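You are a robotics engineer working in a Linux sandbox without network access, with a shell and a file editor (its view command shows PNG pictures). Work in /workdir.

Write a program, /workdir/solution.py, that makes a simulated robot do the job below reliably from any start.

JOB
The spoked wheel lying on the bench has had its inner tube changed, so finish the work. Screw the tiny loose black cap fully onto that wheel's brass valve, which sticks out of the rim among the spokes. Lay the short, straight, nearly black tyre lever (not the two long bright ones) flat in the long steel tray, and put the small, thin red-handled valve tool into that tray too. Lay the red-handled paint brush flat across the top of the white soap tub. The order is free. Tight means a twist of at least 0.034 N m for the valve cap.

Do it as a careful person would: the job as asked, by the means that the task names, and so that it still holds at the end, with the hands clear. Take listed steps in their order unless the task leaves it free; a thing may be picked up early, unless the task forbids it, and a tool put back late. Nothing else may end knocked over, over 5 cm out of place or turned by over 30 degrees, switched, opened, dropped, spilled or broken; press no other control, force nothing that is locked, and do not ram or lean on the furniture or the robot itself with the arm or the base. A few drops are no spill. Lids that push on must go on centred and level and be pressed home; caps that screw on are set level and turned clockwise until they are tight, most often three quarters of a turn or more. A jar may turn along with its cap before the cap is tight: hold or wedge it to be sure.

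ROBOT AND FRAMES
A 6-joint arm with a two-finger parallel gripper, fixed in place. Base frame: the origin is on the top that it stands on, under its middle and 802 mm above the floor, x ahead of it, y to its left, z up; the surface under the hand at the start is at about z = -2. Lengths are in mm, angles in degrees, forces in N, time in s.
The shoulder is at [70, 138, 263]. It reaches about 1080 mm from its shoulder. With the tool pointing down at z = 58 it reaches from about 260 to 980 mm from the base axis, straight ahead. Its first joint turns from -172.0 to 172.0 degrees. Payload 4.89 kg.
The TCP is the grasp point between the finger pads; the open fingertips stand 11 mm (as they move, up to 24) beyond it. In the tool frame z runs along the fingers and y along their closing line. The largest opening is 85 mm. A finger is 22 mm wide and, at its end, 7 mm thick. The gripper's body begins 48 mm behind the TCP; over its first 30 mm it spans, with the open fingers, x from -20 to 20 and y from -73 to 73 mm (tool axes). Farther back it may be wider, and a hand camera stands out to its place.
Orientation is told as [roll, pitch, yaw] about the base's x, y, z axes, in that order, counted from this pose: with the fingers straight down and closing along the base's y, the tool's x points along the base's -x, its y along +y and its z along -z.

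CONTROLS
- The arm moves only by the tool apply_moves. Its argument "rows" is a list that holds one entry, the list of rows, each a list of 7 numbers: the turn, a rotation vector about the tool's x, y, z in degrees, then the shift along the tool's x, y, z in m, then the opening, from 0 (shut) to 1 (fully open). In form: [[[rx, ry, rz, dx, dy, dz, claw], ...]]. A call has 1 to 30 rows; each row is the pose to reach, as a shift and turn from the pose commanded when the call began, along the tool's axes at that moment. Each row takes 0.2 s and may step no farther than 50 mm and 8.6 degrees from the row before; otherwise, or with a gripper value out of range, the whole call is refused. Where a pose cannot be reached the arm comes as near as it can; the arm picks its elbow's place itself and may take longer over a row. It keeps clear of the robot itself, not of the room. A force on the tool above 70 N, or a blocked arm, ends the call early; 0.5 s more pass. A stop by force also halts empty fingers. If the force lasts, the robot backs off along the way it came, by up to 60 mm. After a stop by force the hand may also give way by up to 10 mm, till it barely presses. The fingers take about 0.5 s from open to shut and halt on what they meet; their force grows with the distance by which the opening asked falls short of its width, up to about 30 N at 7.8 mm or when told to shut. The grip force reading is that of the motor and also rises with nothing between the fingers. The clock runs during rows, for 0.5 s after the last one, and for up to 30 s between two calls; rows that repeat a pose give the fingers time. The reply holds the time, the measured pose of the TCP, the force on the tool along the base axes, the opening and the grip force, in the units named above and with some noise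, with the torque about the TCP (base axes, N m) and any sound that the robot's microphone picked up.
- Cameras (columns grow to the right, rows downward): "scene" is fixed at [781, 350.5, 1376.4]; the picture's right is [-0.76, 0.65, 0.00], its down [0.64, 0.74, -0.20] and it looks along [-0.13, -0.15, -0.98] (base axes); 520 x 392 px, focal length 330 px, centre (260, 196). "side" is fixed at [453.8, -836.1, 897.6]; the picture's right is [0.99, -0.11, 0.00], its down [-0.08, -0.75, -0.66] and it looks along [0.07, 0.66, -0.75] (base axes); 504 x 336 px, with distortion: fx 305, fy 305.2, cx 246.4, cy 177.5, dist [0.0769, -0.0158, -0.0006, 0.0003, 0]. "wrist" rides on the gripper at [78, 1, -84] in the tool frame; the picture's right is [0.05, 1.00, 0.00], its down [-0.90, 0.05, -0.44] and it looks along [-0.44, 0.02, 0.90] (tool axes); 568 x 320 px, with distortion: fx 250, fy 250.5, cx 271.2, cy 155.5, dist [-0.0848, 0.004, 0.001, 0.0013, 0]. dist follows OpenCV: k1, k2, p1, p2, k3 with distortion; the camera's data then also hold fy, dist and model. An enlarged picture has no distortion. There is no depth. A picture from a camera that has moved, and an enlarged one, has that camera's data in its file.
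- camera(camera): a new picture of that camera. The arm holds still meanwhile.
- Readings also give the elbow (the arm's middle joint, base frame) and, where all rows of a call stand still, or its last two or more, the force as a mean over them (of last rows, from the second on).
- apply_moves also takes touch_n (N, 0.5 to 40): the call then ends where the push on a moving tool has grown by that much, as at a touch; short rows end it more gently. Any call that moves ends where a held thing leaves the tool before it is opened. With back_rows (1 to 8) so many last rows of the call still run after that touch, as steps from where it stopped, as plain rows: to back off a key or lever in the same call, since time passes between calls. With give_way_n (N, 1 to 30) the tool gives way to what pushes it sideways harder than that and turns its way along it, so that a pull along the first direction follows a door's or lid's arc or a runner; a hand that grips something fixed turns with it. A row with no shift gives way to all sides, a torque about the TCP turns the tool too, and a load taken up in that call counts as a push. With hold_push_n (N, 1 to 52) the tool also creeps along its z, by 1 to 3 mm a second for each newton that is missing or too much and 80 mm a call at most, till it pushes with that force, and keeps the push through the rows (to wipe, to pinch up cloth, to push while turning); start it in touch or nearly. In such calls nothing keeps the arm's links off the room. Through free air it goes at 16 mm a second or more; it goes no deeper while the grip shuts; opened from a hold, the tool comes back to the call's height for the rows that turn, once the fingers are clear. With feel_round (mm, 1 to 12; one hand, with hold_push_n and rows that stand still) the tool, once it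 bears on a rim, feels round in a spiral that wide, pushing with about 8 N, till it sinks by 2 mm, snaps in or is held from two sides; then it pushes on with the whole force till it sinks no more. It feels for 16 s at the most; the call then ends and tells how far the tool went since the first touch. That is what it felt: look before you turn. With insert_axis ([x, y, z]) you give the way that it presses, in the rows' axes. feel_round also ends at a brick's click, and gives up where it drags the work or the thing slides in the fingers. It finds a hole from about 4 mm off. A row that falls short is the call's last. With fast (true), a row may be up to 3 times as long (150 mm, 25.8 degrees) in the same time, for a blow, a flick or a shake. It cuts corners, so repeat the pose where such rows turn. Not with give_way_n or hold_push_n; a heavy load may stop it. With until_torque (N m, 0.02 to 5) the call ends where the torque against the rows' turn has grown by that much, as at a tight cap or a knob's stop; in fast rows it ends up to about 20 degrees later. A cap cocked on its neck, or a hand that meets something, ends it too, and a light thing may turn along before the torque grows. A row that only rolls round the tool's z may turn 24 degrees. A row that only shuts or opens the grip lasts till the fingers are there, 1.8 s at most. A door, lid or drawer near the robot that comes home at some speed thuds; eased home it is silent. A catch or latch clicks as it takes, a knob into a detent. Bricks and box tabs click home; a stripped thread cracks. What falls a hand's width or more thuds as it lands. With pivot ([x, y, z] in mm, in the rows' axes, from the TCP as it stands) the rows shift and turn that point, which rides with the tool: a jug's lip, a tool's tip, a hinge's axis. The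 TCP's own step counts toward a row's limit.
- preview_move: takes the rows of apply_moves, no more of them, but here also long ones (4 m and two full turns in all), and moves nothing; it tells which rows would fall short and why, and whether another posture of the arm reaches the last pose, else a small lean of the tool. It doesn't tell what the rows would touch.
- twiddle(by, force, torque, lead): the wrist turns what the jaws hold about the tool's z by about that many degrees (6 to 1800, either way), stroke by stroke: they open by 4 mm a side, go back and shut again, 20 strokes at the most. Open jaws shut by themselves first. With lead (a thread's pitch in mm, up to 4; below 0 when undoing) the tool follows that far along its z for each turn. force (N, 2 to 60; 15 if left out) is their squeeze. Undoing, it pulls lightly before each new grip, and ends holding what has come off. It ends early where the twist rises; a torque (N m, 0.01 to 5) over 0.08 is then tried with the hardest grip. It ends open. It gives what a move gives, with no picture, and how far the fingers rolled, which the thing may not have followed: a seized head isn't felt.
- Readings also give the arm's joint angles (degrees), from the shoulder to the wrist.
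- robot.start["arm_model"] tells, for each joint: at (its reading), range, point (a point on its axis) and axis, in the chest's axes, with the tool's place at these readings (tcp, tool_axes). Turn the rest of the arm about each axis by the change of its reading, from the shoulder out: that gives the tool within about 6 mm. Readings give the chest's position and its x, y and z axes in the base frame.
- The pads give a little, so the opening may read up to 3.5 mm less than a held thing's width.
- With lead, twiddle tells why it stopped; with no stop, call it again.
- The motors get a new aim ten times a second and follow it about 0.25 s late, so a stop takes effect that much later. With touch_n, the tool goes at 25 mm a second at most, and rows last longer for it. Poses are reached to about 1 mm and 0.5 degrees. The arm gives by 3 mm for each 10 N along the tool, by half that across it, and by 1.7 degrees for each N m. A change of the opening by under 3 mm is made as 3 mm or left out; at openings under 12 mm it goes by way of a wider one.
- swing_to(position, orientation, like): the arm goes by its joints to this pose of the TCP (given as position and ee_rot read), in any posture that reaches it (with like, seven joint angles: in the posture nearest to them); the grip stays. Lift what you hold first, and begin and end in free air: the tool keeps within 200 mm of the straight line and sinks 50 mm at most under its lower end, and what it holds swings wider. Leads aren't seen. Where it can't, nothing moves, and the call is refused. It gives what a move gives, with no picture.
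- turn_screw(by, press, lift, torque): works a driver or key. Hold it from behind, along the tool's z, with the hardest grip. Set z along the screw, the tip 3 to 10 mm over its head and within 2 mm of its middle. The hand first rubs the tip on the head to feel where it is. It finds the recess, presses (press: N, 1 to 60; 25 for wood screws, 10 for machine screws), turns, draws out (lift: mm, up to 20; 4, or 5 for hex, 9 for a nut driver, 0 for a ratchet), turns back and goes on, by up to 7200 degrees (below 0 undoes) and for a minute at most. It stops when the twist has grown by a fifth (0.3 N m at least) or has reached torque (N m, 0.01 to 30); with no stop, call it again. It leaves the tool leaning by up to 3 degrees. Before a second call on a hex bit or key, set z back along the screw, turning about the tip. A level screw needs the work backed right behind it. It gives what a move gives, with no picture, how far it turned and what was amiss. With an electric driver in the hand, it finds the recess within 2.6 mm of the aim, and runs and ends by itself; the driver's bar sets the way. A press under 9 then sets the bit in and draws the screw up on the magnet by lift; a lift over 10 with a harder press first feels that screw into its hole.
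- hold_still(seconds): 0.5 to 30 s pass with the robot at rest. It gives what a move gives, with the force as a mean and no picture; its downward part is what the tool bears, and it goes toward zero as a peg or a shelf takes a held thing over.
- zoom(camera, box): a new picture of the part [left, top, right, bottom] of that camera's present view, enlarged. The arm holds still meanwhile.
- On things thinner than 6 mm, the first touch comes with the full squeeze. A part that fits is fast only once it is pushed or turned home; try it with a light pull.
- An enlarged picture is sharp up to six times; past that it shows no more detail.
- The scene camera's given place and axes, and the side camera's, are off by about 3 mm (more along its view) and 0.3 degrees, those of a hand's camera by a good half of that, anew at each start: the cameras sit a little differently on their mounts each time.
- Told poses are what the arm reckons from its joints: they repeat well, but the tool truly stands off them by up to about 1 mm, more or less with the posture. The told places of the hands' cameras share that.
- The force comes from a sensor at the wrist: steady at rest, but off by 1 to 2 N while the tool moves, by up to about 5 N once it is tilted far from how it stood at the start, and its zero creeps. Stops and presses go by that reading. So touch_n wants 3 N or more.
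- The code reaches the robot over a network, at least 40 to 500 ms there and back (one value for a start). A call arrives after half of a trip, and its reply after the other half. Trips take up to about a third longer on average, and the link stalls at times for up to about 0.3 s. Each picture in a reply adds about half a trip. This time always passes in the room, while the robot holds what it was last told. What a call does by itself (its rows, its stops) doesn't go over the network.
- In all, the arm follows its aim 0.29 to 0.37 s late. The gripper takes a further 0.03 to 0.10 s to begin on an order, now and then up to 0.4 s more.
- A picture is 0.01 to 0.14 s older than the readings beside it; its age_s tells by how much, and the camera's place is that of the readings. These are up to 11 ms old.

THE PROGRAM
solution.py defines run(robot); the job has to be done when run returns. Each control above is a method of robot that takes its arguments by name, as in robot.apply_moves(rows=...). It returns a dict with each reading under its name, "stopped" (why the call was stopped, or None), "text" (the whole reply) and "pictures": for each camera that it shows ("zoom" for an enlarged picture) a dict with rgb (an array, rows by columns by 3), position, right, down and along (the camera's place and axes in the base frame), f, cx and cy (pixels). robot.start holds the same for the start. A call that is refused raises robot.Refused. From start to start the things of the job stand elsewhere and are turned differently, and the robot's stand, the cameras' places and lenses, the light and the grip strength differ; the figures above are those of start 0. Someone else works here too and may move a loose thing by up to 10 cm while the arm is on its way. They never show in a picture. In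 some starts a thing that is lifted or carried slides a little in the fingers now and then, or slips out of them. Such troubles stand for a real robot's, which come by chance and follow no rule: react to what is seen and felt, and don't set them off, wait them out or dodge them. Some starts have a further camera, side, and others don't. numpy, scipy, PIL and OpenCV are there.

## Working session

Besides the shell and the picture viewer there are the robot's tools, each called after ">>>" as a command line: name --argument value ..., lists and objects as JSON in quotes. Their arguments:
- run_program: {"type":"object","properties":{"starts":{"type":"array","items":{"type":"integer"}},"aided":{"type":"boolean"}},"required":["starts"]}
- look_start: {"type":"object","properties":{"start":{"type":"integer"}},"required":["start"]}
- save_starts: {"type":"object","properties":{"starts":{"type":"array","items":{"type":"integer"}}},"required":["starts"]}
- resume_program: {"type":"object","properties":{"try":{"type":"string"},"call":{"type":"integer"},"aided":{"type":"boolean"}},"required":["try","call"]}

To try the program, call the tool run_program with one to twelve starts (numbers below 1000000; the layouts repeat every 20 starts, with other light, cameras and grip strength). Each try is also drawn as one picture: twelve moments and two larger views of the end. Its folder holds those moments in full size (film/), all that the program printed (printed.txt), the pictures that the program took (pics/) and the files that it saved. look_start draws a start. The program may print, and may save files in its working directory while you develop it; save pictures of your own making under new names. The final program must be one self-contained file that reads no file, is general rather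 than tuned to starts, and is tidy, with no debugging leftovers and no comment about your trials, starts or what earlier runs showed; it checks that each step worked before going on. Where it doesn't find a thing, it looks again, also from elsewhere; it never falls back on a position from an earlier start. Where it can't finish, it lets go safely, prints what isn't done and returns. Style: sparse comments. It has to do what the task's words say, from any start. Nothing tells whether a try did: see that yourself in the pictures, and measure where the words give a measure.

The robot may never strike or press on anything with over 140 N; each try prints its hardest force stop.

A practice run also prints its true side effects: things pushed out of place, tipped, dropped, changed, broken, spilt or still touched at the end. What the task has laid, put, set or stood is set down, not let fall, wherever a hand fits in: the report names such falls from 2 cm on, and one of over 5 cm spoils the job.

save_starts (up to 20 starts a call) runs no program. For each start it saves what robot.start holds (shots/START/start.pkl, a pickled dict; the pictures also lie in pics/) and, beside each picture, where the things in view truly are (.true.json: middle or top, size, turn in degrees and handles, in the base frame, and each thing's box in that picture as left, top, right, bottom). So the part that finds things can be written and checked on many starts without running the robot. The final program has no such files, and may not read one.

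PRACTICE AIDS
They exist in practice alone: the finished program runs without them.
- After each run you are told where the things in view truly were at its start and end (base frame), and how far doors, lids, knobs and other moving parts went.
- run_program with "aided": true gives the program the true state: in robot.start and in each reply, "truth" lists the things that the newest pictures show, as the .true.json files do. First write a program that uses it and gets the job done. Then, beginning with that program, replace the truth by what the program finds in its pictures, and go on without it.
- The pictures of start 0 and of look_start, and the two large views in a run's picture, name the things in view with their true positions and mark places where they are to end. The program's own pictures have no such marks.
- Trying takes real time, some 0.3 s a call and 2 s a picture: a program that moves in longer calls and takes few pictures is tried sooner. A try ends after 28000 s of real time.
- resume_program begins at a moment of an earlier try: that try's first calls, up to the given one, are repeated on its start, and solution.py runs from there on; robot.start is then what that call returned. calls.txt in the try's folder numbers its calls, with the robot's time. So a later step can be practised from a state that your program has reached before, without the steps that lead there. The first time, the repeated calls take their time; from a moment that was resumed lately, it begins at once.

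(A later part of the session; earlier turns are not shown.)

View /workdir/pics/a.png

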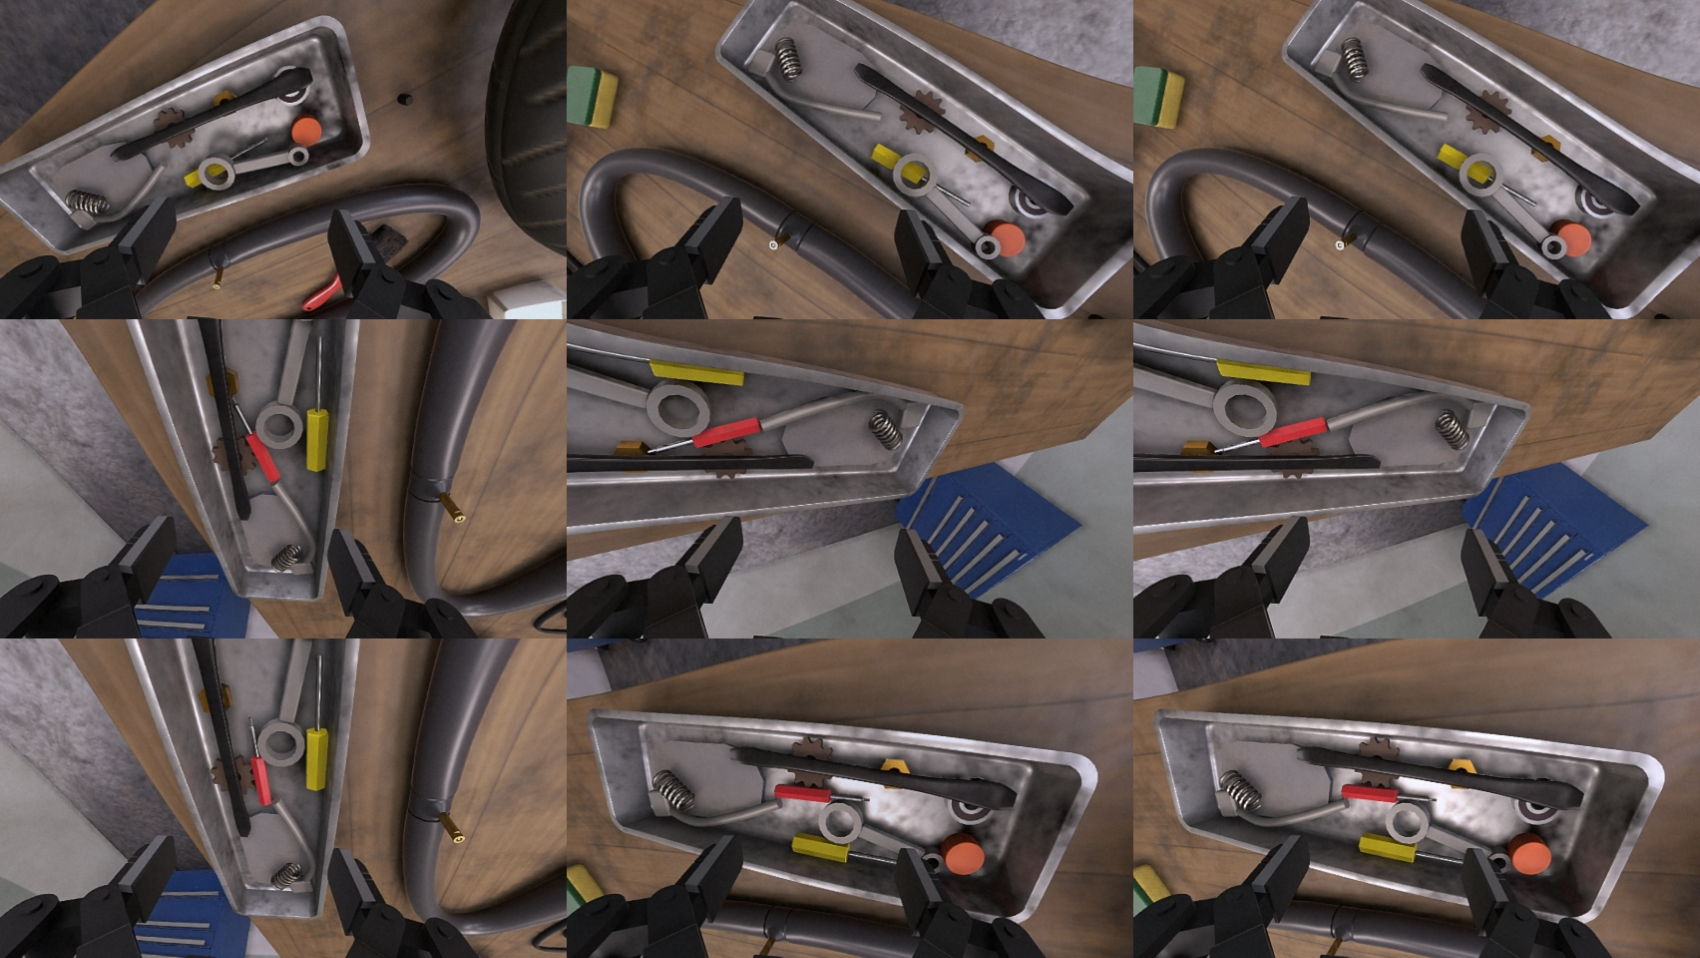

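```bash
cd /workdir && ls && wc -l src/*.py && cat src/a_head.py && cat src/f_job.py
```

```text
capl.sh
dev.py
ds.py
e1.py
ed.py
inj.py
lg.sh
lib.py
mk.sh
mki.sh
mont.py
o0.txt
o1.txt
ortho.py
p1.py
p2.py
pics
runs
s1.py
sh.sh
shots
sol.py
solution.py
src
start0
t0.py
tr.py
tr.sh
v1.py
v10.py
v11.py
v2.py
v3.py
v4.py
v5.py
v6.py
v7.py
v8.py
v9.py
  101 src/a_head.py
   87 src/b_view.py
  198 src/c_shape.py
  259 src/d_arm.py
  275 src/e_room.py
  513 src/f_job.py
 1433 total
"""Finish a tube change: cap onto the valve, lever and valve tool into the tray, brush onto the tub.

Lengths are in mm and angles in degrees. The pose of a thing is [x, y, z of its underside, yaw, slope].
"""
import itertools
from contextlib import suppress
from dataclasses import dataclass

import cv2
import numpy as np
from scipy import ndimage, sparse
from scipy.optimize import least_squares
from scipy.spatial.transform import Rotation

UP = np.array([0.0, 0.0, 1.0])
FINGERS_DOWN = np.diag([-1.0, 1.0, -1.0])


class Trouble(Exception):
    """A step did not work out; it may be tried again."""


class OutOfReach(Trouble):
    """The arm has no safe way to a pose."""


class Slipped(Trouble):
    def __init__(self, shape):
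        super().__init__(f"the {shape.name} slipped out of the fingers")
        self.shape = shape


# ---------------------------------------------------------------- geometry

def norm(v):
    return np.linalg.norm(v, axis=-1)


def unit(v):
    return v / np.maximum(norm(v), 1e-9)[..., None]


def wrap(angle, period=360):
    return (angle + period / 2) % period - period / 2


def heading(angle):
    a = np.radians(angle)
    return np.stack([np.cos(a), np.sin(a), 0 * a], -1)


def bearing(v):
    return np.degrees(np.arctan2(v[..., 1], v[..., 0]))


def turn(vector):
    return Rotation.from_rotvec(vector, degrees=True).as_matrix()


def turn_of(matrix):
    return Rotation.from_matrix(matrix).as_rotvec(degrees=True)


def axes_of(pose):
    """Columns: along the thing, to its left, and up from it."""
    pose = np.asarray(pose, float)
    ahead, slope = heading(pose[..., 3]), np.radians(pose[..., 4])[..., None]
    return np.stack([ahead * np.cos(slope) + UP * np.sin(slope), heading(pose[..., 3] + 90),
                     UP * np.cos(slope) - ahead * np.sin(slope)], -1)


def to_base(pose, points):
    return pose[:3] + np.asarray(points, float) @ axes_of(pose).T


def to_thing(pose, points):
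    return (points - pose[:3]) @ axes_of(pose)


def pose_at(point, yaw=0.0, slope=0.0):
    return np.array([*point, yaw, slope], float)


def crossing(origins, directions):
    """The point nearest to all the rays, and the widest miss."""
    across = [np.eye(3) - np.outer(d, d) for d in unit(np.array(directions))]
    point = np.linalg.lstsq(sum(across), sum(m @ o for m, o in zip(across, origins)), rcond=None)[0]
    return point, max(norm(m @ (point - o)) for m, o in zip(across, origins))


def box_distance(points, low, high):
    out = np.maximum(np.subtract(low, points), np.subtract(points, high))
    return norm(np.maximum(out, 0)) + np.minimum(out.max(-1), 0)


def rod_distance(points, a, b, radius):
    a, way = np.asarray(a, float), np.subtract(b, a)
    along = np.clip((points - a) @ way / (way @ way), 0, 1)
    return norm(points - a - along[..., None] * way) - radius


# ---------------------------------------------------------------- the job

VALVE_HEIGHT = 111.5
CAP_DEPTH = 5.8
CAP_PITCH = 0.8
CAP_TORQUE = 0.06


def upright(tcp, roll):
    return Posture(np.asarray(tcp, float), -UP).hand(np.float64(roll))


class Job:
    def __init__(self, robot):
        self.robot, self.arm, self.room = robot, Arm(robot), Room()
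        self.poses = self.room.poses
        self.scene, self.scene_error = View(robot.start["pictures"]["scene"]), np.zeros(3)
        self.valve = self.taken_from = None
        self.cap_is_on, self.force_unladen = False, 0.0
        self.grips_tried = {shape: [] for shape in HOLDS}

    def travel(self, goal):
        self.arm.move(*self.room.route(self.arm.aim, goal, self.arm.balls()), step=22 if self.arm.held else 32)

    def from_hub(self, points):
        return norm((points - self.poses[WHEEL][:3])[..., :2])

    # Finding things

    def survey(self, swing):
        """Move the arm aside by that angle and take a sharp picture of the whole bench."""
        wheels = self.candidates(WHEEL, self.scene)
        angle = swing + (bearing(wheels[0][1][:3] - SHOULDER) if wheels else 0)
        self.travel(upright(SHOULDER + 470 * heading(np.clip(angle, -90, 90)) + UP * 120, 0))
        self.scene = self.arm.overview("scene", 3)
        self.scene.eye += self.scene_error

    def on_bare_bench(self, shape, view, pose):
        """Tells a thing from a strip of something wider, unless it lies on the wheel, the tray or the tub."""
        if self.is_at_target(pose, 20):
            return True
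        length, width, _ = shape.size
        sides = to_base(pose, [[(u, side * (width / 2 + 6), 4) for u in np.linspace(-0.5, 0.2, 12) * length] for side in (-1, 1)])
        return (~(view.read("wood", sides) < 0.3) | (self.from_hub(sides) < 300)).mean(1).min() > 0.3

    def on_brush_handle(self, view, point):
        if BRUSH not in self.poses:
            return False
        eye, point = to_thing(self.poses[BRUSH], np.array([view.eye, point]))
        return rod_distance(eye + (point - eye) * (eye[2] - 8) / (eye[2] - point[2]), (-105, 0, 8), (5, 0, 8), 13) < 0

    def is_credible(self, shape, view, pose):
        if shape is TOOL and self.on_brush_handle(view, to_base(pose, (-18, 0, 6))):
            return False
        return shape not in (LEVER, TOOL) or self.on_bare_bench(shape, view, pose)

    def candidates(self, shape, view):
        """Scores and poses of what may be that thing in a wide picture, the likeliest first."""
        middle = np.array([480, 300, self.room.bench])
        if shape not in HOLDS:
            return shape.search(view, middle, 850)[:2]

        def likely(points):
            in_reach = (abs(norm(points[..., :2]) - 720) < 480) & (abs(bearing(points - SHOULDER) - 20) < 100)
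            return in_reach * np.clip(1.2 - self.from_hub(points) / 1000, 0.9 if shape is BRUSH else 0.55, 1)

        found = (shape.search(view, middle, 850, lambda p: (self.from_hub(p) > 240) * likely(p), 12)
                 + shape.search(view, self.poses[WHEEL][:3] + UP * 106, 300, lambda p: self.from_hub(p) < 270, 5))
        found = [match for match in found if self.is_credible(shape, view, match[1])]
        return sorted(found, key=lambda match: -match[0] * likely(match[1][:3]))[:3]

    def view_of(self, shape, pose, earlier):
        self.travel(plan_view(self.room, self.arm, shape, pose, earlier))
        return self.arm.look()

    def sight(self, shape, view, guess):
        """The pose of a thing near the guess in one picture, or None."""
        found = [(shape.least_score, None), shape.fit([view], guess, [4 + shape.size[0] / 50, 3, 0, 2, 0])]
        for height in [guess[2]] + ([self.room.bench + h for h in (0, 35, 70, 105)] if shape in HOLDS else []):
            found += shape.search(view, np.array([*guess[:2], height]), 135, count=5)
            score, pose = max((match for match in found if match[1] is None or self.is_credible(shape, view, match[1])),
                              key=lambda match: match[0])
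            if score > shape.least_score + 0.15:
                break
        return pose

    def examine(self, shape, guess):
        """Look at a thing from two sides and note its pose; tells whether it was there."""
        views, sightings = [], []
        while len(views) < (5 if sightings else 2):
            views.append(self.view_of(shape, guess, views[-2:]))
            pose = self.sight(shape, views[-1], guess)
            if pose is None:
                continue
            guess = pose
            sightings.append((views[-1], pose))
            if len(sightings) > 1 and self.settle(shape, *zip(*sightings[-2:])):
                return True
        return False

    def settle(self, shape, views, poses):
        point, miss = crossing([v.eye for v in views], [p[:3] - v.eye for v, p in zip(views, poses)])
        spread = [1.5 + shape.size[0] / 60, 2, 3, 1, 3 * (shape in (LEVER, BRUSH, TOOL))]
        starts = [poses[1]] + ([pose_at(point, poses[1][3])] if miss < 6 and -25 < point[2] < 140 else [])
        score, pose = max((shape.fit(views, start, spread) for start in starts), key=lambda match: match[0])
        if score < shape.least_score:
            return False
        if self.is_on_bench(pose) or shape not in HOLDS:
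            pose = shape.fit(views, pose_at((*pose[:2], self.room.bench), pose[3]), [2, 2, 0, 1, 0])[1]
        self.poses[shape] = pose
        self.room.map_clutter(views, shape)
        return True

    def guesses(self, shape):
        if shape in self.poses:
            yield self.poses.pop(shape) if shape in HOLDS else self.poses[shape]
        for view in self.wide_views():
            yield from (pose for score, pose in self.candidates(shape, view) if score > 0.7 * shape.least_score)

    def wide_views(self):
        """The bench from the scene camera, with the arm out of the way, and then from the wrist."""
        for swing in (-55, 55):
            self.survey(swing)
            yield self.scene
        for swing, radius, roll in ((20, 780, 0), (45, 760, 0), (60, 480, 90), (0, 620, 0)):
            place = SHOULDER + radius * heading(bearing(self.poses[WHEEL][:3] - SHOULDER) + swing)
            with suppress(OutOfReach):
                self.travel(upright(place + UP * 40, roll))
                yield self.arm.corrected(self.arm.overview("wrist", 2))

    def locate(self, shape):
        for guess in self.guesses(shape):
            with suppress(OutOfReach):
                if self.examine(shape, guess):
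                    return
        raise Trouble(f"the {shape.name} was not found")

    def still_there(self, shape):
        """A last look from close by, as far as nothing stands in the line of sight."""
        view, pose = self.arm.look(), self.poses[shape]
        if self.room.distance(np.linspace(view.eye, shape.corners(pose)[1::2], 30), shape).min() < 0:
            return True
        nearby = pose + np.pad(level_grid(np.zeros(3), 4, 0.75).reshape(-1, 3), ((0, 0), (0, 2)))
        return shape.score([view], nearby).max() > 0.7 * shape.least_score

    def look_again(self, target, goal):
        """A look at the tray or the tub on the way to a goal, and a search for it if it has been moved."""
        pose = self.poses[target]
        self.travel(plan_glance(self.room, self.arm, target, goal))
        now = self.sight(target, self.arm.look(), pose)
        if now is None or norm((now - pose)[:2]) > 10 or abs(wrap(now[3] - pose[3], target.period)) > 5:
            self.locate(target)

    def get_bearings(self):
        """A rough map from the scene camera, set right by where the wheel proves to be."""
        for swing in (-55, 55):
            self.survey(swing)
            for shape in (WHEEL, WRENCH, TRAY, TUB, BRUSH, LEVER, TOOL, CAP):
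                matches = self.candidates(shape, self.scene) if shape is WHEEL or WHEEL in self.poses else []
                if shape not in self.poses and matches and matches[0][0] > 0.8 * shape.least_score:
                    self.poses[shape] = matches[0][1]
            if all(shape in self.poses for shape in (WHEEL, TRAY, TUB)):
                break
        if WHEEL not in self.poses:
            raise Trouble("the wheel was not found")
        self.find_valve()
        rough = self.poses[WHEEL]
        self.room.bench = self.valve[2] - VALVE_HEIGHT
        self.touch_bench()
        if self.examine(WHEEL, rough):
            self.scene_error += (self.poses[WHEEL] - rough)[:3]
            for shape in self.poses.keys() - {WHEEL}:
                self.poses[shape][:3] += (self.poses[WHEEL] - rough)[:3]

    def bare_spot(self, near):
        """A place close by on open bench, clear of the tyre and in easy reach."""
        grid = level_grid((*near[:2], self.room.bench), 80, 4)
        taken = ndimage.binary_opening(~(self.scene.read("wood", grid) > 0.2), iterations=2)
        gap = np.min([4 * ndimage.distance_transform_edt(~taken), self.room.distance(grid + UP * 10),
                      self.from_hub(grid) - 315, Posture(grid + UP * 100, -UP).slack], 0)
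        return grid.reshape(-1, 3)[np.argmin(norm(grid - near) + 8 * np.maximum(65 - gap, 0))]

    def touch_bench(self):
        arm, room = self.arm, self.room
        beyond_wheel = self.poses[WHEEL][:3] + 380 * heading(bearing(self.poses[WHEEL][:3]) + 50)
        hand = upright(self.bare_spot(beyond_wheel) + UP * tip_length(13), 0)
        arm.set_opening(13)
        self.travel(hand.back(90))
        if not arm.touches(hand.back(12), 5) and arm.touches(hand.back(-12), 1):
            room.bench = arm.hand.tcp[2] - tip_length(13)
        arm.move(hand.back(90))
        arm.set_opening(WIDEST)

    def find_wheel(self):
        self.locate(WHEEL)
        self.survey(55)
        self.find_valve()

    def find_valve(self):
        """Try the brassiest spots just inside the rim."""
        grid = level_grid(self.poses[WHEEL][:3] + UP * 100, 140, 1.5)
        yellow = np.nan_to_num(self.scene.read("yellow", grid))
        brass = ndimage.gaussian_filter(yellow - ndimage.grey_opening(yellow, 13), 2.5) * (abs(self.from_hub(grid) - 175) < 22)
        peaks = np.argwhere((brass == ndimage.maximum_filter(brass, 41)) & (brass > 0))
        for i, j in sorted(peaks, key=lambda at: -brass[tuple(at)])[:6]:
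            point = grid[i, j] + UP * (VALVE_HEIGHT - 100)
            self.travel(upright(point + UP * 110, 0))
            matches = VALVE.search(self.arm.look(point, 170), point, 45, count=5)
            if matches and matches[0][0] > 0.85 * VALVE.least_score and self.measure_valve(matches[0][1][:3]):
                return
        raise Trouble("the valve was not found")

    def measure_valve(self, point):
        """Sight the valve's mouth from all round, which also shows how the camera sits on its mount."""
        rays = []
        self.arm.lens_error = np.zeros(6)
        for roll, lean, height in ((-40, 0, 90), (-120, 0, 55), (-40, 20, 55), (40, 0, 55), (120, 20, 55)):
            self.travel(Hand(point, upright(point, roll).axes @ turn([0, lean, 0])).back(height))
            view = self.arm.look(point, 64)
            matches = VALVE.search(view, point, 15, count=3)
            if matches and matches[0][0] > VALVE.least_score:
                rays.append((view.eye, unit(matches[0][1][:3] - view.eye), self.arm.hand.axes))
                point = crossing(*list(zip(*rays))[:2])[0] if len(rays) > 1 else matches[0][1][:3]
        if len(rays) < 4:
            return False

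        def misses(x):
            return np.concatenate([np.cross(x[:3] - eye - axes @ x[3:6], turn(axes @ x[6:]) @ way) / 0.15
                                   for eye, way, axes in rays] + [x[3:6] / 2, x[6:] / 0.2])

        result = least_squares(misses, np.r_[point, np.zeros(6)])
        if np.abs(result.fun).max() > 5:
            return False
        self.valve, self.arm.lens_error = result.x[:3], result.x[3:]
        return True

    # Taking and laying down

    def approach(self, shape):
        """Bring the hand close over a thing; gives the grip, the width to expect and whether the grip is firm."""
        tried = self.grips_tried[shape]
        for _ in range(4):
            self.arm.set_opening(WIDEST)
            self.locate(shape)
            firm_plan = plan_grip(self.room, shape, tried, firm=True)
            plan = firm_plan or plan_grip(self.room, shape, tried, firm=False)
            if plan is None:
                raise Trouble(f"the hand can't get at the {shape.name}")
            hand = plan[0].on(self.poses[shape])
            self.travel(hand.back(110))
            self.arm.set_opening(plan[1] + PLAY_TO_TAKE)
            self.arm.move(hand.back(55))
            if self.still_there(shape):
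                return *plan, firm_plan is not None
            self.arm.move(hand.back(110))
        raise Trouble(f"the {shape.name} could not be made out from close by")

    def grasp(self, shape):
        """Shut the fingers on a thing; tells whether the grip is firm."""
        arm = self.arm
        if arm.held:
            raise Trouble(f"the {arm.held.name} is still in the hand")
        grip, width, firm = self.approach(shape)
        self.grips_tried[shape].append(grip)
        pose, self.force_unladen = self.poses[shape], arm.force[2]
        hand = grip.on(pose)
        if arm.is_blocked(hand.back(10), 4):
            raise Trouble(f"something is in the way of the {shape.name}")
        growth = max(tip_length(width) - tip_length(arm.opening), 0)
        beyond = 0 if shape is CAP else 6 + growth if self.is_on_bench(pose) else 3
        if arm.is_blocked(hand.back(-beyond), 1.2):
            if arm.hand.tcp[2] - hand.tcp[2] > 4:
                raise Trouble(f"the fingers did not get down beside the {shape.name}")
            arm.move(arm.aim.back(0.5 + growth))
        if shape is CAP:
            seen = CAP.fit([arm.look(pose[:3] + UP * 7, 60)], pose, [1.5, 1.5, 0, 0, 0])[1]
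            if norm(seen - pose) < 4:
                arm.move(Hand(np.r_[grip.on(seen).tcp[:2], arm.aim.tcp[2]], hand.axes))
                pose[:] = seen
        arm.set_opening(0)
        if abs(arm.opening - width) > 1.5 + width / 4:
            arm.let_go(PLAY_TO_TAKE)
            raise Trouble(f"the fingers missed the {shape.name}")
        off, across = to_thing(pose, arm.hand.tcp) - grip.tcp, grip.axes[:, 1]
        arm.hold(shape, grip.shifted(off - across * (off @ across)))
        self.taken_from = self.poses.pop(shape)
        return firm

    def is_on_bench(self, pose):
        return pose[2] < self.room.bench + 4 and not self.is_at_target(pose, 0)

    def is_at_target(self, pose, margin):
        return any(s.distance(self.poses[s], np.r_[pose[:2], self.room.bench + 20]) < margin for s in {TRAY, TUB} & self.poses.keys())

    def take(self, shape):
        if not self.grasp(shape) and shape is TOOL and self.is_on_bench(self.taken_from):
            self.draw_clear()
            self.grips_tried[shape].clear()
            self.grasp(shape)
        self.try_lift(self.arm.aim.back(15))
        self.grips_tried[shape].clear()
        self.arm.move(self.arm.aim.back(65), step=12)

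    def try_lift(self, goal):
        """Lift gently, and let go again if something heavier than the thing hangs on."""
        arm, start = self.arm, self.arm.aim
        arm.follow([goal], 4)
        if self.force_unladen - arm.force[2] > 6:
            arm.follow([start], 3)
            shape = arm.held
            self.release(self.taken_from)
            raise Trouble(f"the fingers caught more than the {shape.name}")

    def draw_clear(self):
        """Slide the held thing away from the tyre to open bench, where a firm grip can be had."""
        arm, start = self.arm, self.taken_from
        depth = max(WHEEL.size[0] / 2 + 15 - self.from_hub(arm.held.corners(start)).min(), 0)
        outward = depth * heading(bearing(start[:3] - self.poses[WHEEL][:3]))
        spot = pose_at(self.bare_spot(start[:3] + outward), start[3])
        raised, there = arm.aim.shifted(UP * 5), arm.grip.on(spot)
        self.try_lift(raised)
        arm.move(raised.shifted(outward), there.shifted(UP * 10), step=5)
        self.lower(there)
        self.release(spot)

    def lower(self, hand):
        """Come down on a pose till something bears the load; gives by how much the hand stays short of it."""
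        if not self.arm.is_blocked(hand.shifted(UP * 12), 5):
            self.arm.is_blocked(hand.shifted(UP * -14), 1.2)
        return self.arm.hand.tcp[2] - hand.tcp[2]

    def release(self, pose):
        arm = self.arm
        self.poses[arm.held] = pose
        arm.let_go(PLAY_TO_LET_GO + 1)
        arm.move(arm.aim.shifted(UP * 20), step=4)
        arm.move(arm.aim.shifted(UP * 60))
        arm.set_opening(WIDEST)

    def best_spot(self, shunned):
        arm = self.arm
        spot = plan_laying(self.room, arm.held, arm.grip[None], np.zeros(1), arm.held_width, shunned)[2]
        if spot is None:
            raise Trouble(f"the place for the {arm.held.name} is out of reach with this grip")
        return spot, arm.grip.on(spot)

    def lay(self, shape, target):
        shunned = [self.taken_from]
        for count in range(5):
            self.look_again(target, self.best_spot(shunned)[1].shifted(UP * 80))
            spot, hand = self.best_spot(shunned)
            self.travel(hand.shifted(UP * 80))
            if -12 < self.lower(hand) < 12 + 2.5 * count:
                return self.release(spot)
            shunned.append(spot)
            self.arm.move(hand.shifted(UP * 80))
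        raise Trouble(f"the {shape.name} found no rest at the {target.name}")

    def lies_right(self, shape, target):
        laid, views = self.poses[shape], []
        for _ in range(2):
            views.append(self.view_of(shape, laid, views))
        if not self.settle(shape, views, [laid, laid]):
            self.locate(shape)
        if target is TRAY:
            self.look_again(TRAY, self.arm.aim)
        pose = self.poses[shape]
        middle, ends = to_thing(self.poses[target], pose[:3]), to_thing(self.poses[target], shape.corners(pose))
        if target is TUB:
            return norm(middle[:2]) < 28 and abs(middle[2] - 35) < 10 and abs(pose[4]) < 9
        return (np.abs(ends) < (216, 66, 55)).all() and (shape is TOOL or abs(pose[4]) < 10)

    def put_away(self, shape, target):
        self.locate(target)
        self.take(shape)
        self.lay(shape, target)
        if not self.lies_right(shape, target):
            raise Trouble(f"the {shape.name} does not lie as it should")

    # The cap

    def on_valve(self):
        """The pose of the tool in which the held cap stands on the valve's mouth."""
        hands = self.arm.grip.on(np.array([pose_at(self.valve, yaw) for yaw in range(0, 360, 10)]))
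        return hands[np.argmin(strain(hands))]

    def over_valve(self):
        """Hold the cap over the valve, and make sure by a close look that the valve is under it."""
        for _ in range(3):
            self.travel(self.on_valve().shifted(UP * 35))
            matches = VALVE.search(self.arm.look(self.valve, 64), self.valve, 12, count=3)
            if matches and matches[0][0] > 0.85 * VALVE.least_score:
                self.valve = matches[0][1][:3]
                return
            self.find_wheel()
        raise Trouble("the valve could not be made out from close by")

    def seat_cap(self):
        """Set the cap on the valve's mouth, feel round till it sinks over it, and start the thread."""
        arm, seat = self.arm, self.on_valve()
        if arm.touches(seat.shifted(UP * 9), 4) or not arm.touches(seat.shifted(UP * -9), 1):
            raise Trouble("the cap missed the valve")
        down = (-UP @ arm.aim.axes).tolist()
        arm.send([arm.aim] * 5, hold_push_n=6, feel_round=4, insert_axis=down)
        off = arm.hand.tcp - seat.tcp
        if not (-9 < off[2] < -1.5 and abs(off @ seat.axes[:, 1]) < 2.5):
            raise Trouble("the cap did not sink over the valve")
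        axis = np.r_[self.valve[:2], arm.aim.tcp[2]]
        turns = [turn(-UP * angle) for angle in range(8, 65, 8)]
        arm.send([Hand(axis + by @ (arm.aim.tcp - axis), by @ arm.aim.axes) for by in turns], hold_push_n=4, insert_axis=down)
        self.cap_is_on = True
        arm.let_go(9)
        arm.move(self.round_cap(), step=3)

    def round_cap(self):
        """The pose of the tool for turning the cap on the valve."""
        return upright(self.valve + UP * (tip_length(CAP.size[1]) - 1.5), roll_of(self.arm.aim))

    def tighten_cap(self):
        """Turn the cap till it stands the torque a second time; gives the angle turned."""
        turned = 0
        for _ in range(5):
            rolled = self.arm.twist(1080, CAP_TORQUE, CAP_PITCH)
            turned += rolled
            if rolled < 20:
                return turned
        raise Trouble("the cap did not get tight")

    def unscrew_cap(self):
        arm, hand = self.arm, self.round_cap()
        self.travel(hand.back(50))
        arm.set_opening(CAP.size[1] + PLAY_TO_TAKE)
        if arm.touches(hand, 3):
            raise Trouble("the fingers did not get round the cap")
        arm.twist(-1440, 2 * CAP_TORQUE, -CAP_PITCH)
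        if arm.opening > CAP.size[1] + 2:
            self.tighten_cap()
            raise Trouble("the cap did not come off again")
        self.cap_is_on, arm.asked = False, 0.0
        arm.hold(CAP, Hand(UP * (tip_length(CAP.size[1]) + 3.5), FINGERS_DOWN))
        arm.move(arm.aim.back(35), step=4)

    def cap_standoff(self):
        """By how much the cap is seen to stand above its home on the valve; None if it is not there."""
        arm, views = self.arm, []
        arm.move(arm.aim.back(40), step=8)
        arm.set_opening(WIDEST)
        for roll in (-70, 70):
            self.travel(upright(self.valve + UP * 65, roll))
            views.append(arm.look(self.valve, 64))
        home = pose_at(self.valve - UP * CAP_DEPTH)
        score, pose = CAP_ON_VALVE.fit(views, home, [1.5, 1.5, 1.5, 0, 0])
        return pose[2] - home[2] if score > CAP_ON_VALVE.least_score and norm((pose - home)[:2]) < 4 else None

    def fit_cap(self):
        if self.cap_is_on:
            self.unscrew_cap()
        else:
            self.take(CAP)
        self.over_valve()
        self.seat_cap()
        turned = self.tighten_cap()
        standoff = self.cap_standoff()
        if standoff is None:
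            self.cap_is_on = False
            raise Trouble("the cap is not on the valve")
        if turned < 450 and standoff > 0.8:
            raise Trouble("the cap jams before it is home")

    # The whole

    def recover(self):
        """Put back what is in the hand, and get clear."""
        arm = self.arm
        if self.room.clearance(arm.hand, arm.balls()) < 30 or arm.hand.tcp[2] < 110:
            arm.follow([arm.aim.back(70)], 8)
        if arm.held:
            hand = arm.grip.on(self.taken_from)
            with suppress(OutOfReach):
                self.travel(hand.shifted(UP * 70))
            arm.touches(arm.aim.shifted(UP * (self.room.bench - arm.aim.tcp[2])), 2.5)
            self.release(self.taken_from)

    def withdraw(self):
        self.recover()
        self.arm.set_opening(WIDEST)
        self.travel(upright(SHOULDER + 470 * heading(bearing(self.arm.aim.tcp - SHOULDER)) + UP * 120, 0))

    def attempt(self, step, *arguments):
        """Try a step a few times; tells whether it got done."""
        for _ in range(5):
            try:
                step(*arguments)
                return True
            except Trouble as trouble:
                print(f"Trouble: {trouble}.")
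                if isinstance(trouble, Slipped):
                    self.poses[trouble.shape] = pose_at((*self.arm.hand.tcp[:2], self.room.bench))
            with suppress(Trouble):
                self.recover()
        return False


def run(robot):
    job = Job(robot)
    steps = {"tyre lever into the tray": (job.put_away, LEVER, TRAY),
             "cap onto the valve": (job.fit_cap,),
             "valve tool into the tray": (job.put_away, TOOL, TRAY),
             "brush across the soap tub": (job.put_away, BRUSH, TUB)}
    ready = job.attempt(job.get_bearings)
    left = [name for name, step in steps.items() if not (ready and job.attempt(*step))]
    job.attempt(job.withdraw)
    print("Not done: " + "; ".join(left) + "." if left else "All done.")
```

```bash
cd /workdir && cat src/e_room.py
```

```text
# ---------------------------------------------------------------- obstacles and plans

# The parts in the tray, in its own frame: flat ones as boxes, tall ones as rods.
TRAY_BOXES = [((-186, -49, 0), (-33, 42, 10)), ((-2, 3, 0), (42, 47, 9)), ((77, 15, 0), (103, 41, 15)),
              ((135, 3, 0), (175, 42, 16))]
TRAY_RODS = [((-156, -5, 22), (-126, -25, 22), 14), ((-122, -50, 17), (-10, -9, 17), 6), ((-185, -40, 12), (-125, -54, 12), 13),
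             ((10, -37, 15), (45, -33, 15), 11), ((50, -32, 10), (112, -23, 10), 3), ((66, -40, 0), (66, -40, 26), 21),
             ((80, -43, 30), (165, -52, 30), 9), ((160, -30, 0), (160, -30, 14), 17)]
WRENCH_RODS = [((-45, 0, 202), (45, 0, 202), 42), ((50, 0, 202), (125, 0, 202), 28), ((-15, 0, 40), (-15, 0, 200), 32),
               ((-45, 0, 30), (25, 0, 30), 50)]


def tray_distance(local):
    rim = box_distance(local, (-216, -68, 0), (216, 68, 50))
    hollow = box_distance(local, (-203, -57, 4), (203, 57, 300))
    return np.min([np.maximum(rim, -hollow)] + [box_distance(local, *box) for box in TRAY_BOXES]
                  + [rod_distance(local, *rod) for rod in TRAY_RODS], 0)


def wheel_distance(local):
    section = np.stack([norm(local[..., :2]), local[..., 2]], -1)
    return np.min([norm(section - (248, 70)) - 35, norm(section - (212, 92)) - 11,
                   box_distance(section, (-99, 0), (215, 85)), box_distance(section, (-99, 0), (81, 121)),
                   box_distance(section, (-99, 0), (48, 134))], 0)


class Room:
    """What is known to lie where."""

    def __init__(self):
        self.bench = -5.0
        self.poses = {}
        self.clutter = None

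    def distance(self, points, skip=None):
        nearest = np.minimum(box_distance(points, (-120, -235, -20), (165, 130, 100)),
                             rod_distance(points, SHOULDER * (1, 1, 0), SHOULDER, 85))
        for shape, pose in self.poses.items():
            near = norm((points - pose[:3])[..., :2]) < shape.size[0] / 2 + 180
            if shape is skip or not near.any():
                continue
            local = to_thing(pose, points[near])
            if shape is WRENCH:
                distance = np.min([rod_distance(local, *rod) for rod in WRENCH_RODS], 0)
            elif shape in (TRAY, WHEEL):
                distance = tray_distance(local) if shape is TRAY else wheel_distance(local)
            else:
                distance = shape.distance(pose, points[near])
            nearest[near] = np.minimum(nearest[near], distance)
        return nearest

    def map_clutter(self, views, shape):
        """Mark what is not bare bench around a thing; it counts as 40 mm high."""
        pose = self.poses[shape]
        grid = level_grid((*pose[:2], self.bench + 15), 70, 2.5)
        for view in views:
            view.hide(shape.corners(pose, 3))
        wood = np.array([view.read("wood", grid) for view in views])
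        taken = ndimage.binary_opening((wood < 0.3).any(0) & ~(wood >= 0.3).any(0), iterations=2)
        taken &= norm((grid - self.poses[WHEEL][:3])[..., :2]) > 300
        field = 2.5 * (ndimage.distance_transform_edt(~taken) - ndimage.distance_transform_edt(taken))
        self.clutter = (grid[0, 0], field) if taken.any() else None

    def clutter_gap(self, hand, balls):
        if self.clutter is None:
            return np.full(hand.tcp.shape[:-1], 99.0)
        corner, field = self.clutter
        points = hand.carry(balls[:, :3])
        aside = ndimage.map_coordinates(field, np.moveaxis((points - corner)[..., :2] / 2.5, -1, 0), order=1, cval=99)
        section = np.stack([aside, points[..., 2] - self.bench], -1)
        return (box_distance(section, (-999, -99), (0, 40)) - balls[:, 3]).min(-1)

    def clearance(self, hand, balls, skip=None):
        """The least gap from the hand and the forearm to known things."""
        return np.minimum((self.distance(hand.carry(balls[:, :3]), skip) - balls[:, 3]).min(-1),
                          self.distance(posture_of(hand).forearm(), skip).min(-1) - 60)

    def headroom(self, hand, balls, skip=None):
        """The hand's height over the bench near known things, and elsewhere over whatever may stand there."""
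        points = hand.carry(balls[:, :3])
        unknown = np.ones(points.shape[:-1], bool)
        for shape in self.poses.keys() - {skip, WRENCH}:
            unknown &= norm((points - self.poses[shape][:3])[..., :2]) > shape.size[0] / 2 + 110
        return (points[..., 2] - balls[:, 3] - 115 * unknown).min(-1) - self.bench

    def route(self, start, goal, balls):
        """Poses that lead from start to goal, as low and as directly as is safe."""
        ends = [[bearing(h.tcp - SHOULDER), norm((h.tcp - SHOULDER)[:2]), h.tcp[2], roll_of(h), *h.axes[:, 2]]
                for h in (start, goal)]
        blend = np.linspace(*ends, 25)[:, None, None, None]
        direct = SHOULDER * (1, 1, 0) + heading(blend[..., 0]) * blend[..., 1:2] + UP * blend[..., 2:3]
        tightest = min(8, *(self.clearance(h, balls) - 2 for h in (start, goal)))
        least_slack = min(2, *(posture_of(h).slack - 2 for h in (start, goal)))
        for wide in (0, 3):
            aside = np.arange(-wide, wide + 1) * 35.0
            tcp = direct + np.stack(np.meshgrid(aside, aside, np.arange(-4, 13) * 20.0, indexing="ij"), -1)
            posture = Posture(tcp, np.broadcast_to(unit(blend[..., 4:]), tcp.shape))
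            hands = posture.hand(blend[..., 3])
            gap = self.clearance(hands, balls)
            risk = (np.maximum(30 - gap, 0) ** 2 + np.maximum(95 - self.headroom(hands, balls), 0) ** 2 / 4
                    + np.maximum(10 - posture.slack, 0) ** 2)
            toll = np.where((gap > tightest) & (posture.slack > least_slack), risk + np.abs(tcp[..., 2]) / 12, np.inf)
            cells = cheapest_way(toll, (0, wide, wide, 4), (24, wide, wide, 4))
            if cells and (wide or max(risk[cell] for cell in cells) < 150 + max(risk[cells[0]], risk[cells[-1]])):
                return [hands[cell] for cell in cells[1:]]
        raise OutOfReach("there is no clear way for the arm")


def cheapest_way(toll, start, goal):
    """The chain of neighbouring cells from start to goal with the least toll, or None."""
    steps = np.array(list(itertools.product((1, 0), *[(-1, 0, 1) if n > 1 else (0,) for n in toll.shape[1:]])))
    cells = np.argwhere(np.isfinite(toll))
    number = np.full(np.add(toll.shape, 1), -1)
    number[tuple(cells.T)] = np.arange(len(cells))
    onward = number[tuple((cells[:, None] + steps).T)].T
    source, step = np.nonzero(onward >= 0)
    graph = sparse.csr_matrix((toll[tuple(cells[source].T)] + 10 * norm(steps)[step], (source, onward[source, step])))
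    total, before = sparse.csgraph.dijkstra(graph, indices=number[start], return_predecessors=True)
    if np.isinf(total[number[goal]]):
        return None
    chain = [number[goal]]
    while chain[-1] != number[start]:
        chain.append(before[chain[-1]])
    return [tuple(cell) for cell in cells[chain[::-1]]]


def cheapest(cost, further_cost):
    """The index with the least total of a ready cost and a dearer one, which is worked out only as needed."""
    order = np.argsort(cost)[:np.isfinite(cost).sum()]
    best, least = None, np.inf
    for first in range(0, min(len(order), 6000), 200):
        batch = order[first:first + 200]
        if cost[batch[0]] >= least:
            break
        total = cost[batch] + further_cost(batch)
        if total.min() < least:
            best, least = batch[total.argmin()], total.min()
    return best


def squeeze(gap, wanted, least):
    """A cost for having less room than wanted."""
    return np.where(gap > least, 3 * (np.maximum(wanted - gap, 0) / wanted) ** 2, np.inf)


# Where a thing may be gripped: place along it, its width there, and a cost.
HOLDS = {CAP: [(0, 12.5, 0)],
         LEVER: [(0, 13, 0), (-22, 13, 0.3), (22, 13, 0.3), (-40, 13, 2), (40, 13, 2)],
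         TOOL: [(-12, 13, 0), (-2, 13, 0.8), (-24, 13, 0.5), (-36, 13, 2), (34, 3, 3)],
         BRUSH: [(28, 50, 0), (-34, 23, 1.5)]}
PLAY_TO_TAKE, PLAY_TO_LET_GO = 12.0, 7.0


def grips_on(shape, place, width, tips):
    """Poses of the tool in the thing's frame, with the fingertips just above its underside, and their costs."""
    spins, pitches = (range(0, 360, 15), range(-15, 16, 5)) if shape is CAP else ((0, 180), np.arange(-45, 46, 7.5))
    angles = np.array(list(itertools.product(pitches, tips, spins)), float)
    axes = Rotation.from_euler("yxz", angles, degrees=True).as_matrix() @ FINGERS_DOWN
    lowest = 11 * np.abs(axes[:, 2, 0]) + ((width + PLAY_TO_TAKE) / 2 + 7) * np.abs(axes[:, 2, 1])
    if shape is CAP:
        return Hand(UP * 7.5 - axes[:, :, 2] * (tip_length(width) - 3.3), axes), (angles[:, 0] / 7) ** 2
    tcp = np.c_[place + 11 * axes[:, 0, 2], 0 * lowest, 1 + lowest] - axes[:, :, 2] * tip_length(width)
    return Hand(tcp, axes), (angles[:, 0] / 25) ** 2 + (angles[:, 1] / 8) ** 2


def spots_for(room, shape):
    """Poses in which a thing may end, and their costs."""
    if shape is BRUSH:
        target, balls = room.poses[TUB], shape.balls(12)
        local = np.array([(*(UP * 35 - 6 * heading(yaw)), yaw) for yaw in range(0, 360, 15)])
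        cost = np.abs(wrap(local[:, 3], 90)) / 25
    elif shape is LEVER:
        target, balls = room.poses[TRAY], shape.balls(3)
        local = np.array([(u, v, 10 if u < -55 else 16, yaw)
                          for u in range(-62, 63, 31) for v in (20, 24, 28) for yaw in (0, 180)], float)
        cost = local[:, 2] / 4 + np.abs(local[:, 1] - 24) / 8
    else:
        target, balls = room.poses[TRAY], shape.balls()
        balls[balls[:, 0] > 12, 3] = 2
        gaps = [(u, v, 10) for u in (-82, -74, -66) for v in (-8, -5, -2)] + [(u, v, 4) for u in (108, 116) for v in (-8, -4)]
        local = np.array([(*(gap + 16 * heading(yaw + end)), yaw + end)
                          for gap in gaps + [(22, 0, 14)] for yaw in (-10, 0, 10, 20) for end in (0, 180)])
        cost = np.abs(wrap(local[:, 3], 180)) / 25
    spots = np.c_[to_base(target, local[:, :3]), target[3] + local[:, 3], 0 * cost]
    gap = np.min([room.distance(Hand(spots[:, :3] + UP * z, axes_of(spots)).carry(balls[:, :3]), shape) - balls[:, 3]
                  for z in (3, 13)], (0, 2))
    return spots, cost + np.maximum(3 - gap, 0) / 2


def plan_laying(room, shape, grips, grip_cost, width, shunned=()):
    """The best pair of a grip and a spot: its cost, the grip's index and the spot."""
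    spots, spot_cost = spots_for(room, shape)
    for spot in shunned:
        spot_cost = spot_cost + 6 * np.exp(-norm(to_thing(spot, spots[:, :3]) / (40, 6, 99)) ** 2)
    which, where = (index.ravel() for index in np.indices((len(grip_cost), len(spots))))
    hands, balls = grips[which].on(spots[where]), hand_balls(width + PLAY_TO_LET_GO)
    cost = grip_cost[which] + spot_cost[where] + np.maximum(strain(hands), strain(hands.shifted(UP * 100)))

    def crowding(batch):
        tips = np.min([room.clearance(hands[batch].shifted(UP * z), balls[:8], shape) for z in (3, 13)], 0)
        rest = np.min([room.clearance(hands[batch].shifted(UP * z), balls[8:], shape) for z in (3, 40, 90)], 0)
        return np.maximum(3 - tips, 0) / 2 + squeeze(rest, 10, -4)

    best = cheapest(cost, crowding)
    return (np.inf, None, None) if best is None else (cost[best] + crowding(best), which[best], spots[where[best]])


def plan_grip(room, shape, failed, firm):
    """A grip and the width to expect, or None. A firm grip also suits the place where the thing is to go."""
    plans = []
    for place, width, hold_cost in HOLDS[shape]:
        grips, cost = grips_on(shape, place, width, [0] if firm else (0, -7, 7, -13, 13))
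        hands, balls = grips.on(room.poses[shape]), hand_balls(width + PLAY_TO_TAKE)
        gap = np.min([room.clearance(hands.back(d), balls, shape) for d in (0, 15, 30, 60, 100)], 0)
        cost = (cost + hold_cost + np.maximum(strain(hands), strain(hands.back(110))) + squeeze(gap, 8, 1 if firm else -8)
                + squeeze(room.clearance(hands, jaw_balls(width + PLAY_TO_TAKE), shape), 1, -2)
                + np.minimum(squeeze(room.clutter_gap(hands, balls), 8, -99), 12))
        for grip in failed:
            cost += 2.5 * np.exp(-(norm(grips.tcp - grip.tcp) / 20) ** 2 - 10 * (1 - np.abs(grips.axes[:, :, 1] @ grip.axes[:, 1])))
        if firm and shape is not CAP:
            total, which, _ = plan_laying(room, shape, grips, cost, width)
        else:
            total, which = cost.min(), cost.argmin()
        if np.isfinite(total) and (width > 6 or not firm):
            plans.append((total, grips[which], width))
    return min(plans, key=lambda plan: plan[0])[1:] if plans else None


def best_view(room, arm, shape, pose, hands, cost, may_miss=0.0):
    """Of the poses of the tool, a cheap one from which the wrist camera sees a thing well."""
    middle, balls = pose[:3] + UP * shape.size[2] / 2, arm.balls()
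    toward = unit(hands.carry(arm.lens.eye[None])[:, 0] - middle)
    arm.hide_hand(arm.lens, Hand(np.zeros(3), np.eye(3)))
    marks = to_base(pose, np.array([(u, v, 0.7) for u in np.linspace(-0.5, 0.5, 5) for v in (-0.5, 0, 0.5)])
                    * np.add(shape.size, (40, 40, 0)))
    at = np.moveaxis(arm.lens.pixels(hands.local(marks))[..., ::-1], -1, 0)
    unseen = ndimage.map_coordinates(arm.lens.hidden, at, order=0, cval=1).mean(-1)

    def hindrance(batch):
        rays = middle + toward[batch, None] * np.arange(40, 220, 15.0)[:, None]
        free = (room.clearance(hands[batch], balls) > 25) & (room.headroom(hands[batch], balls, None if arm.held else shape) > 70)
        return np.where(free, np.maximum(15 - room.distance(rays, shape).min(-1), 0) / 5, np.inf)

    best = cheapest(cost + 10 * np.maximum(unseen - may_miss, 0) + 6 * (1 - toward[:, 2]) + strain(hands) / 2, hindrance)
    if best is None:
        raise OutOfReach(f"the {shape.name} is out of the wrist camera's range")
    return hands[best]


def plan_view(room, arm, shape, pose, earlier=()):
    """Where to look at a thing from, on another side than earlier."""
    middle = pose[:3] + UP * shape.size[2] / 2
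    rolls, leans, downs, asides, fars = np.array(list(itertools.product(
        range(-150, 151, 25), (0, 15, 30, 45), (2, 14, 26), (-32, -16, 0, 16, 32), (1, 1.3, 1.7))), float).T
    along = heading(bearing(middle - SHOULDER)) * np.sin(np.radians(leans))[:, None] - UP * np.cos(np.radians(leans))[:, None]
    sight = unit(np.c_[-np.tan(np.radians(downs)), np.tan(np.radians(asides)), np.ones_like(downs)])
    target = arm.lens.eye + sight * fars[:, None] * np.clip(170 + 0.3 * shape.size[0], 200, 330)
    hands = Hand(np.broadcast_to(middle, along.shape), None)
    for _ in range(3):
        axes = Posture(hands.tcp, along).hand(rolls).axes
        hands = Hand(middle - (axes @ target[..., None])[..., 0], axes)
    toward = unit(hands.carry(arm.lens.eye[None])[:, 0] - middle)
    cost = 3 * fars + leans / 40 + np.abs(rolls - roll_of(arm.aim)) / 120
    for view in earlier:
        apart = (toward - unit(view.eye - middle)) @ axes_of(pose) * (0.6 if shape.period else 1, 1, 1)
        cost += 8 * np.maximum(0.5 - norm(apart), 0)
    return best_view(room, arm, shape, pose, hands, cost)


def plan_glance(room, arm, shape, goal):
    """Where to look at a thing from, on the way to a goal."""
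    offsets = np.concatenate([level_grid(UP * z, 7, 25).reshape(-1, 3) for z in (0, 30, 60, 100, 150)])
    hands = Hand(goal.tcp + offsets, np.broadcast_to(goal.axes, (len(offsets), 3, 3)))
    cost = (norm(offsets) + norm(hands.tcp - arm.aim.tcp) + offsets[:, 2]) / 80
    return best_view(room, arm, shape, room.poses[shape], hands, cost, may_miss=0.5 if shape is TRAY else 0.25)
```

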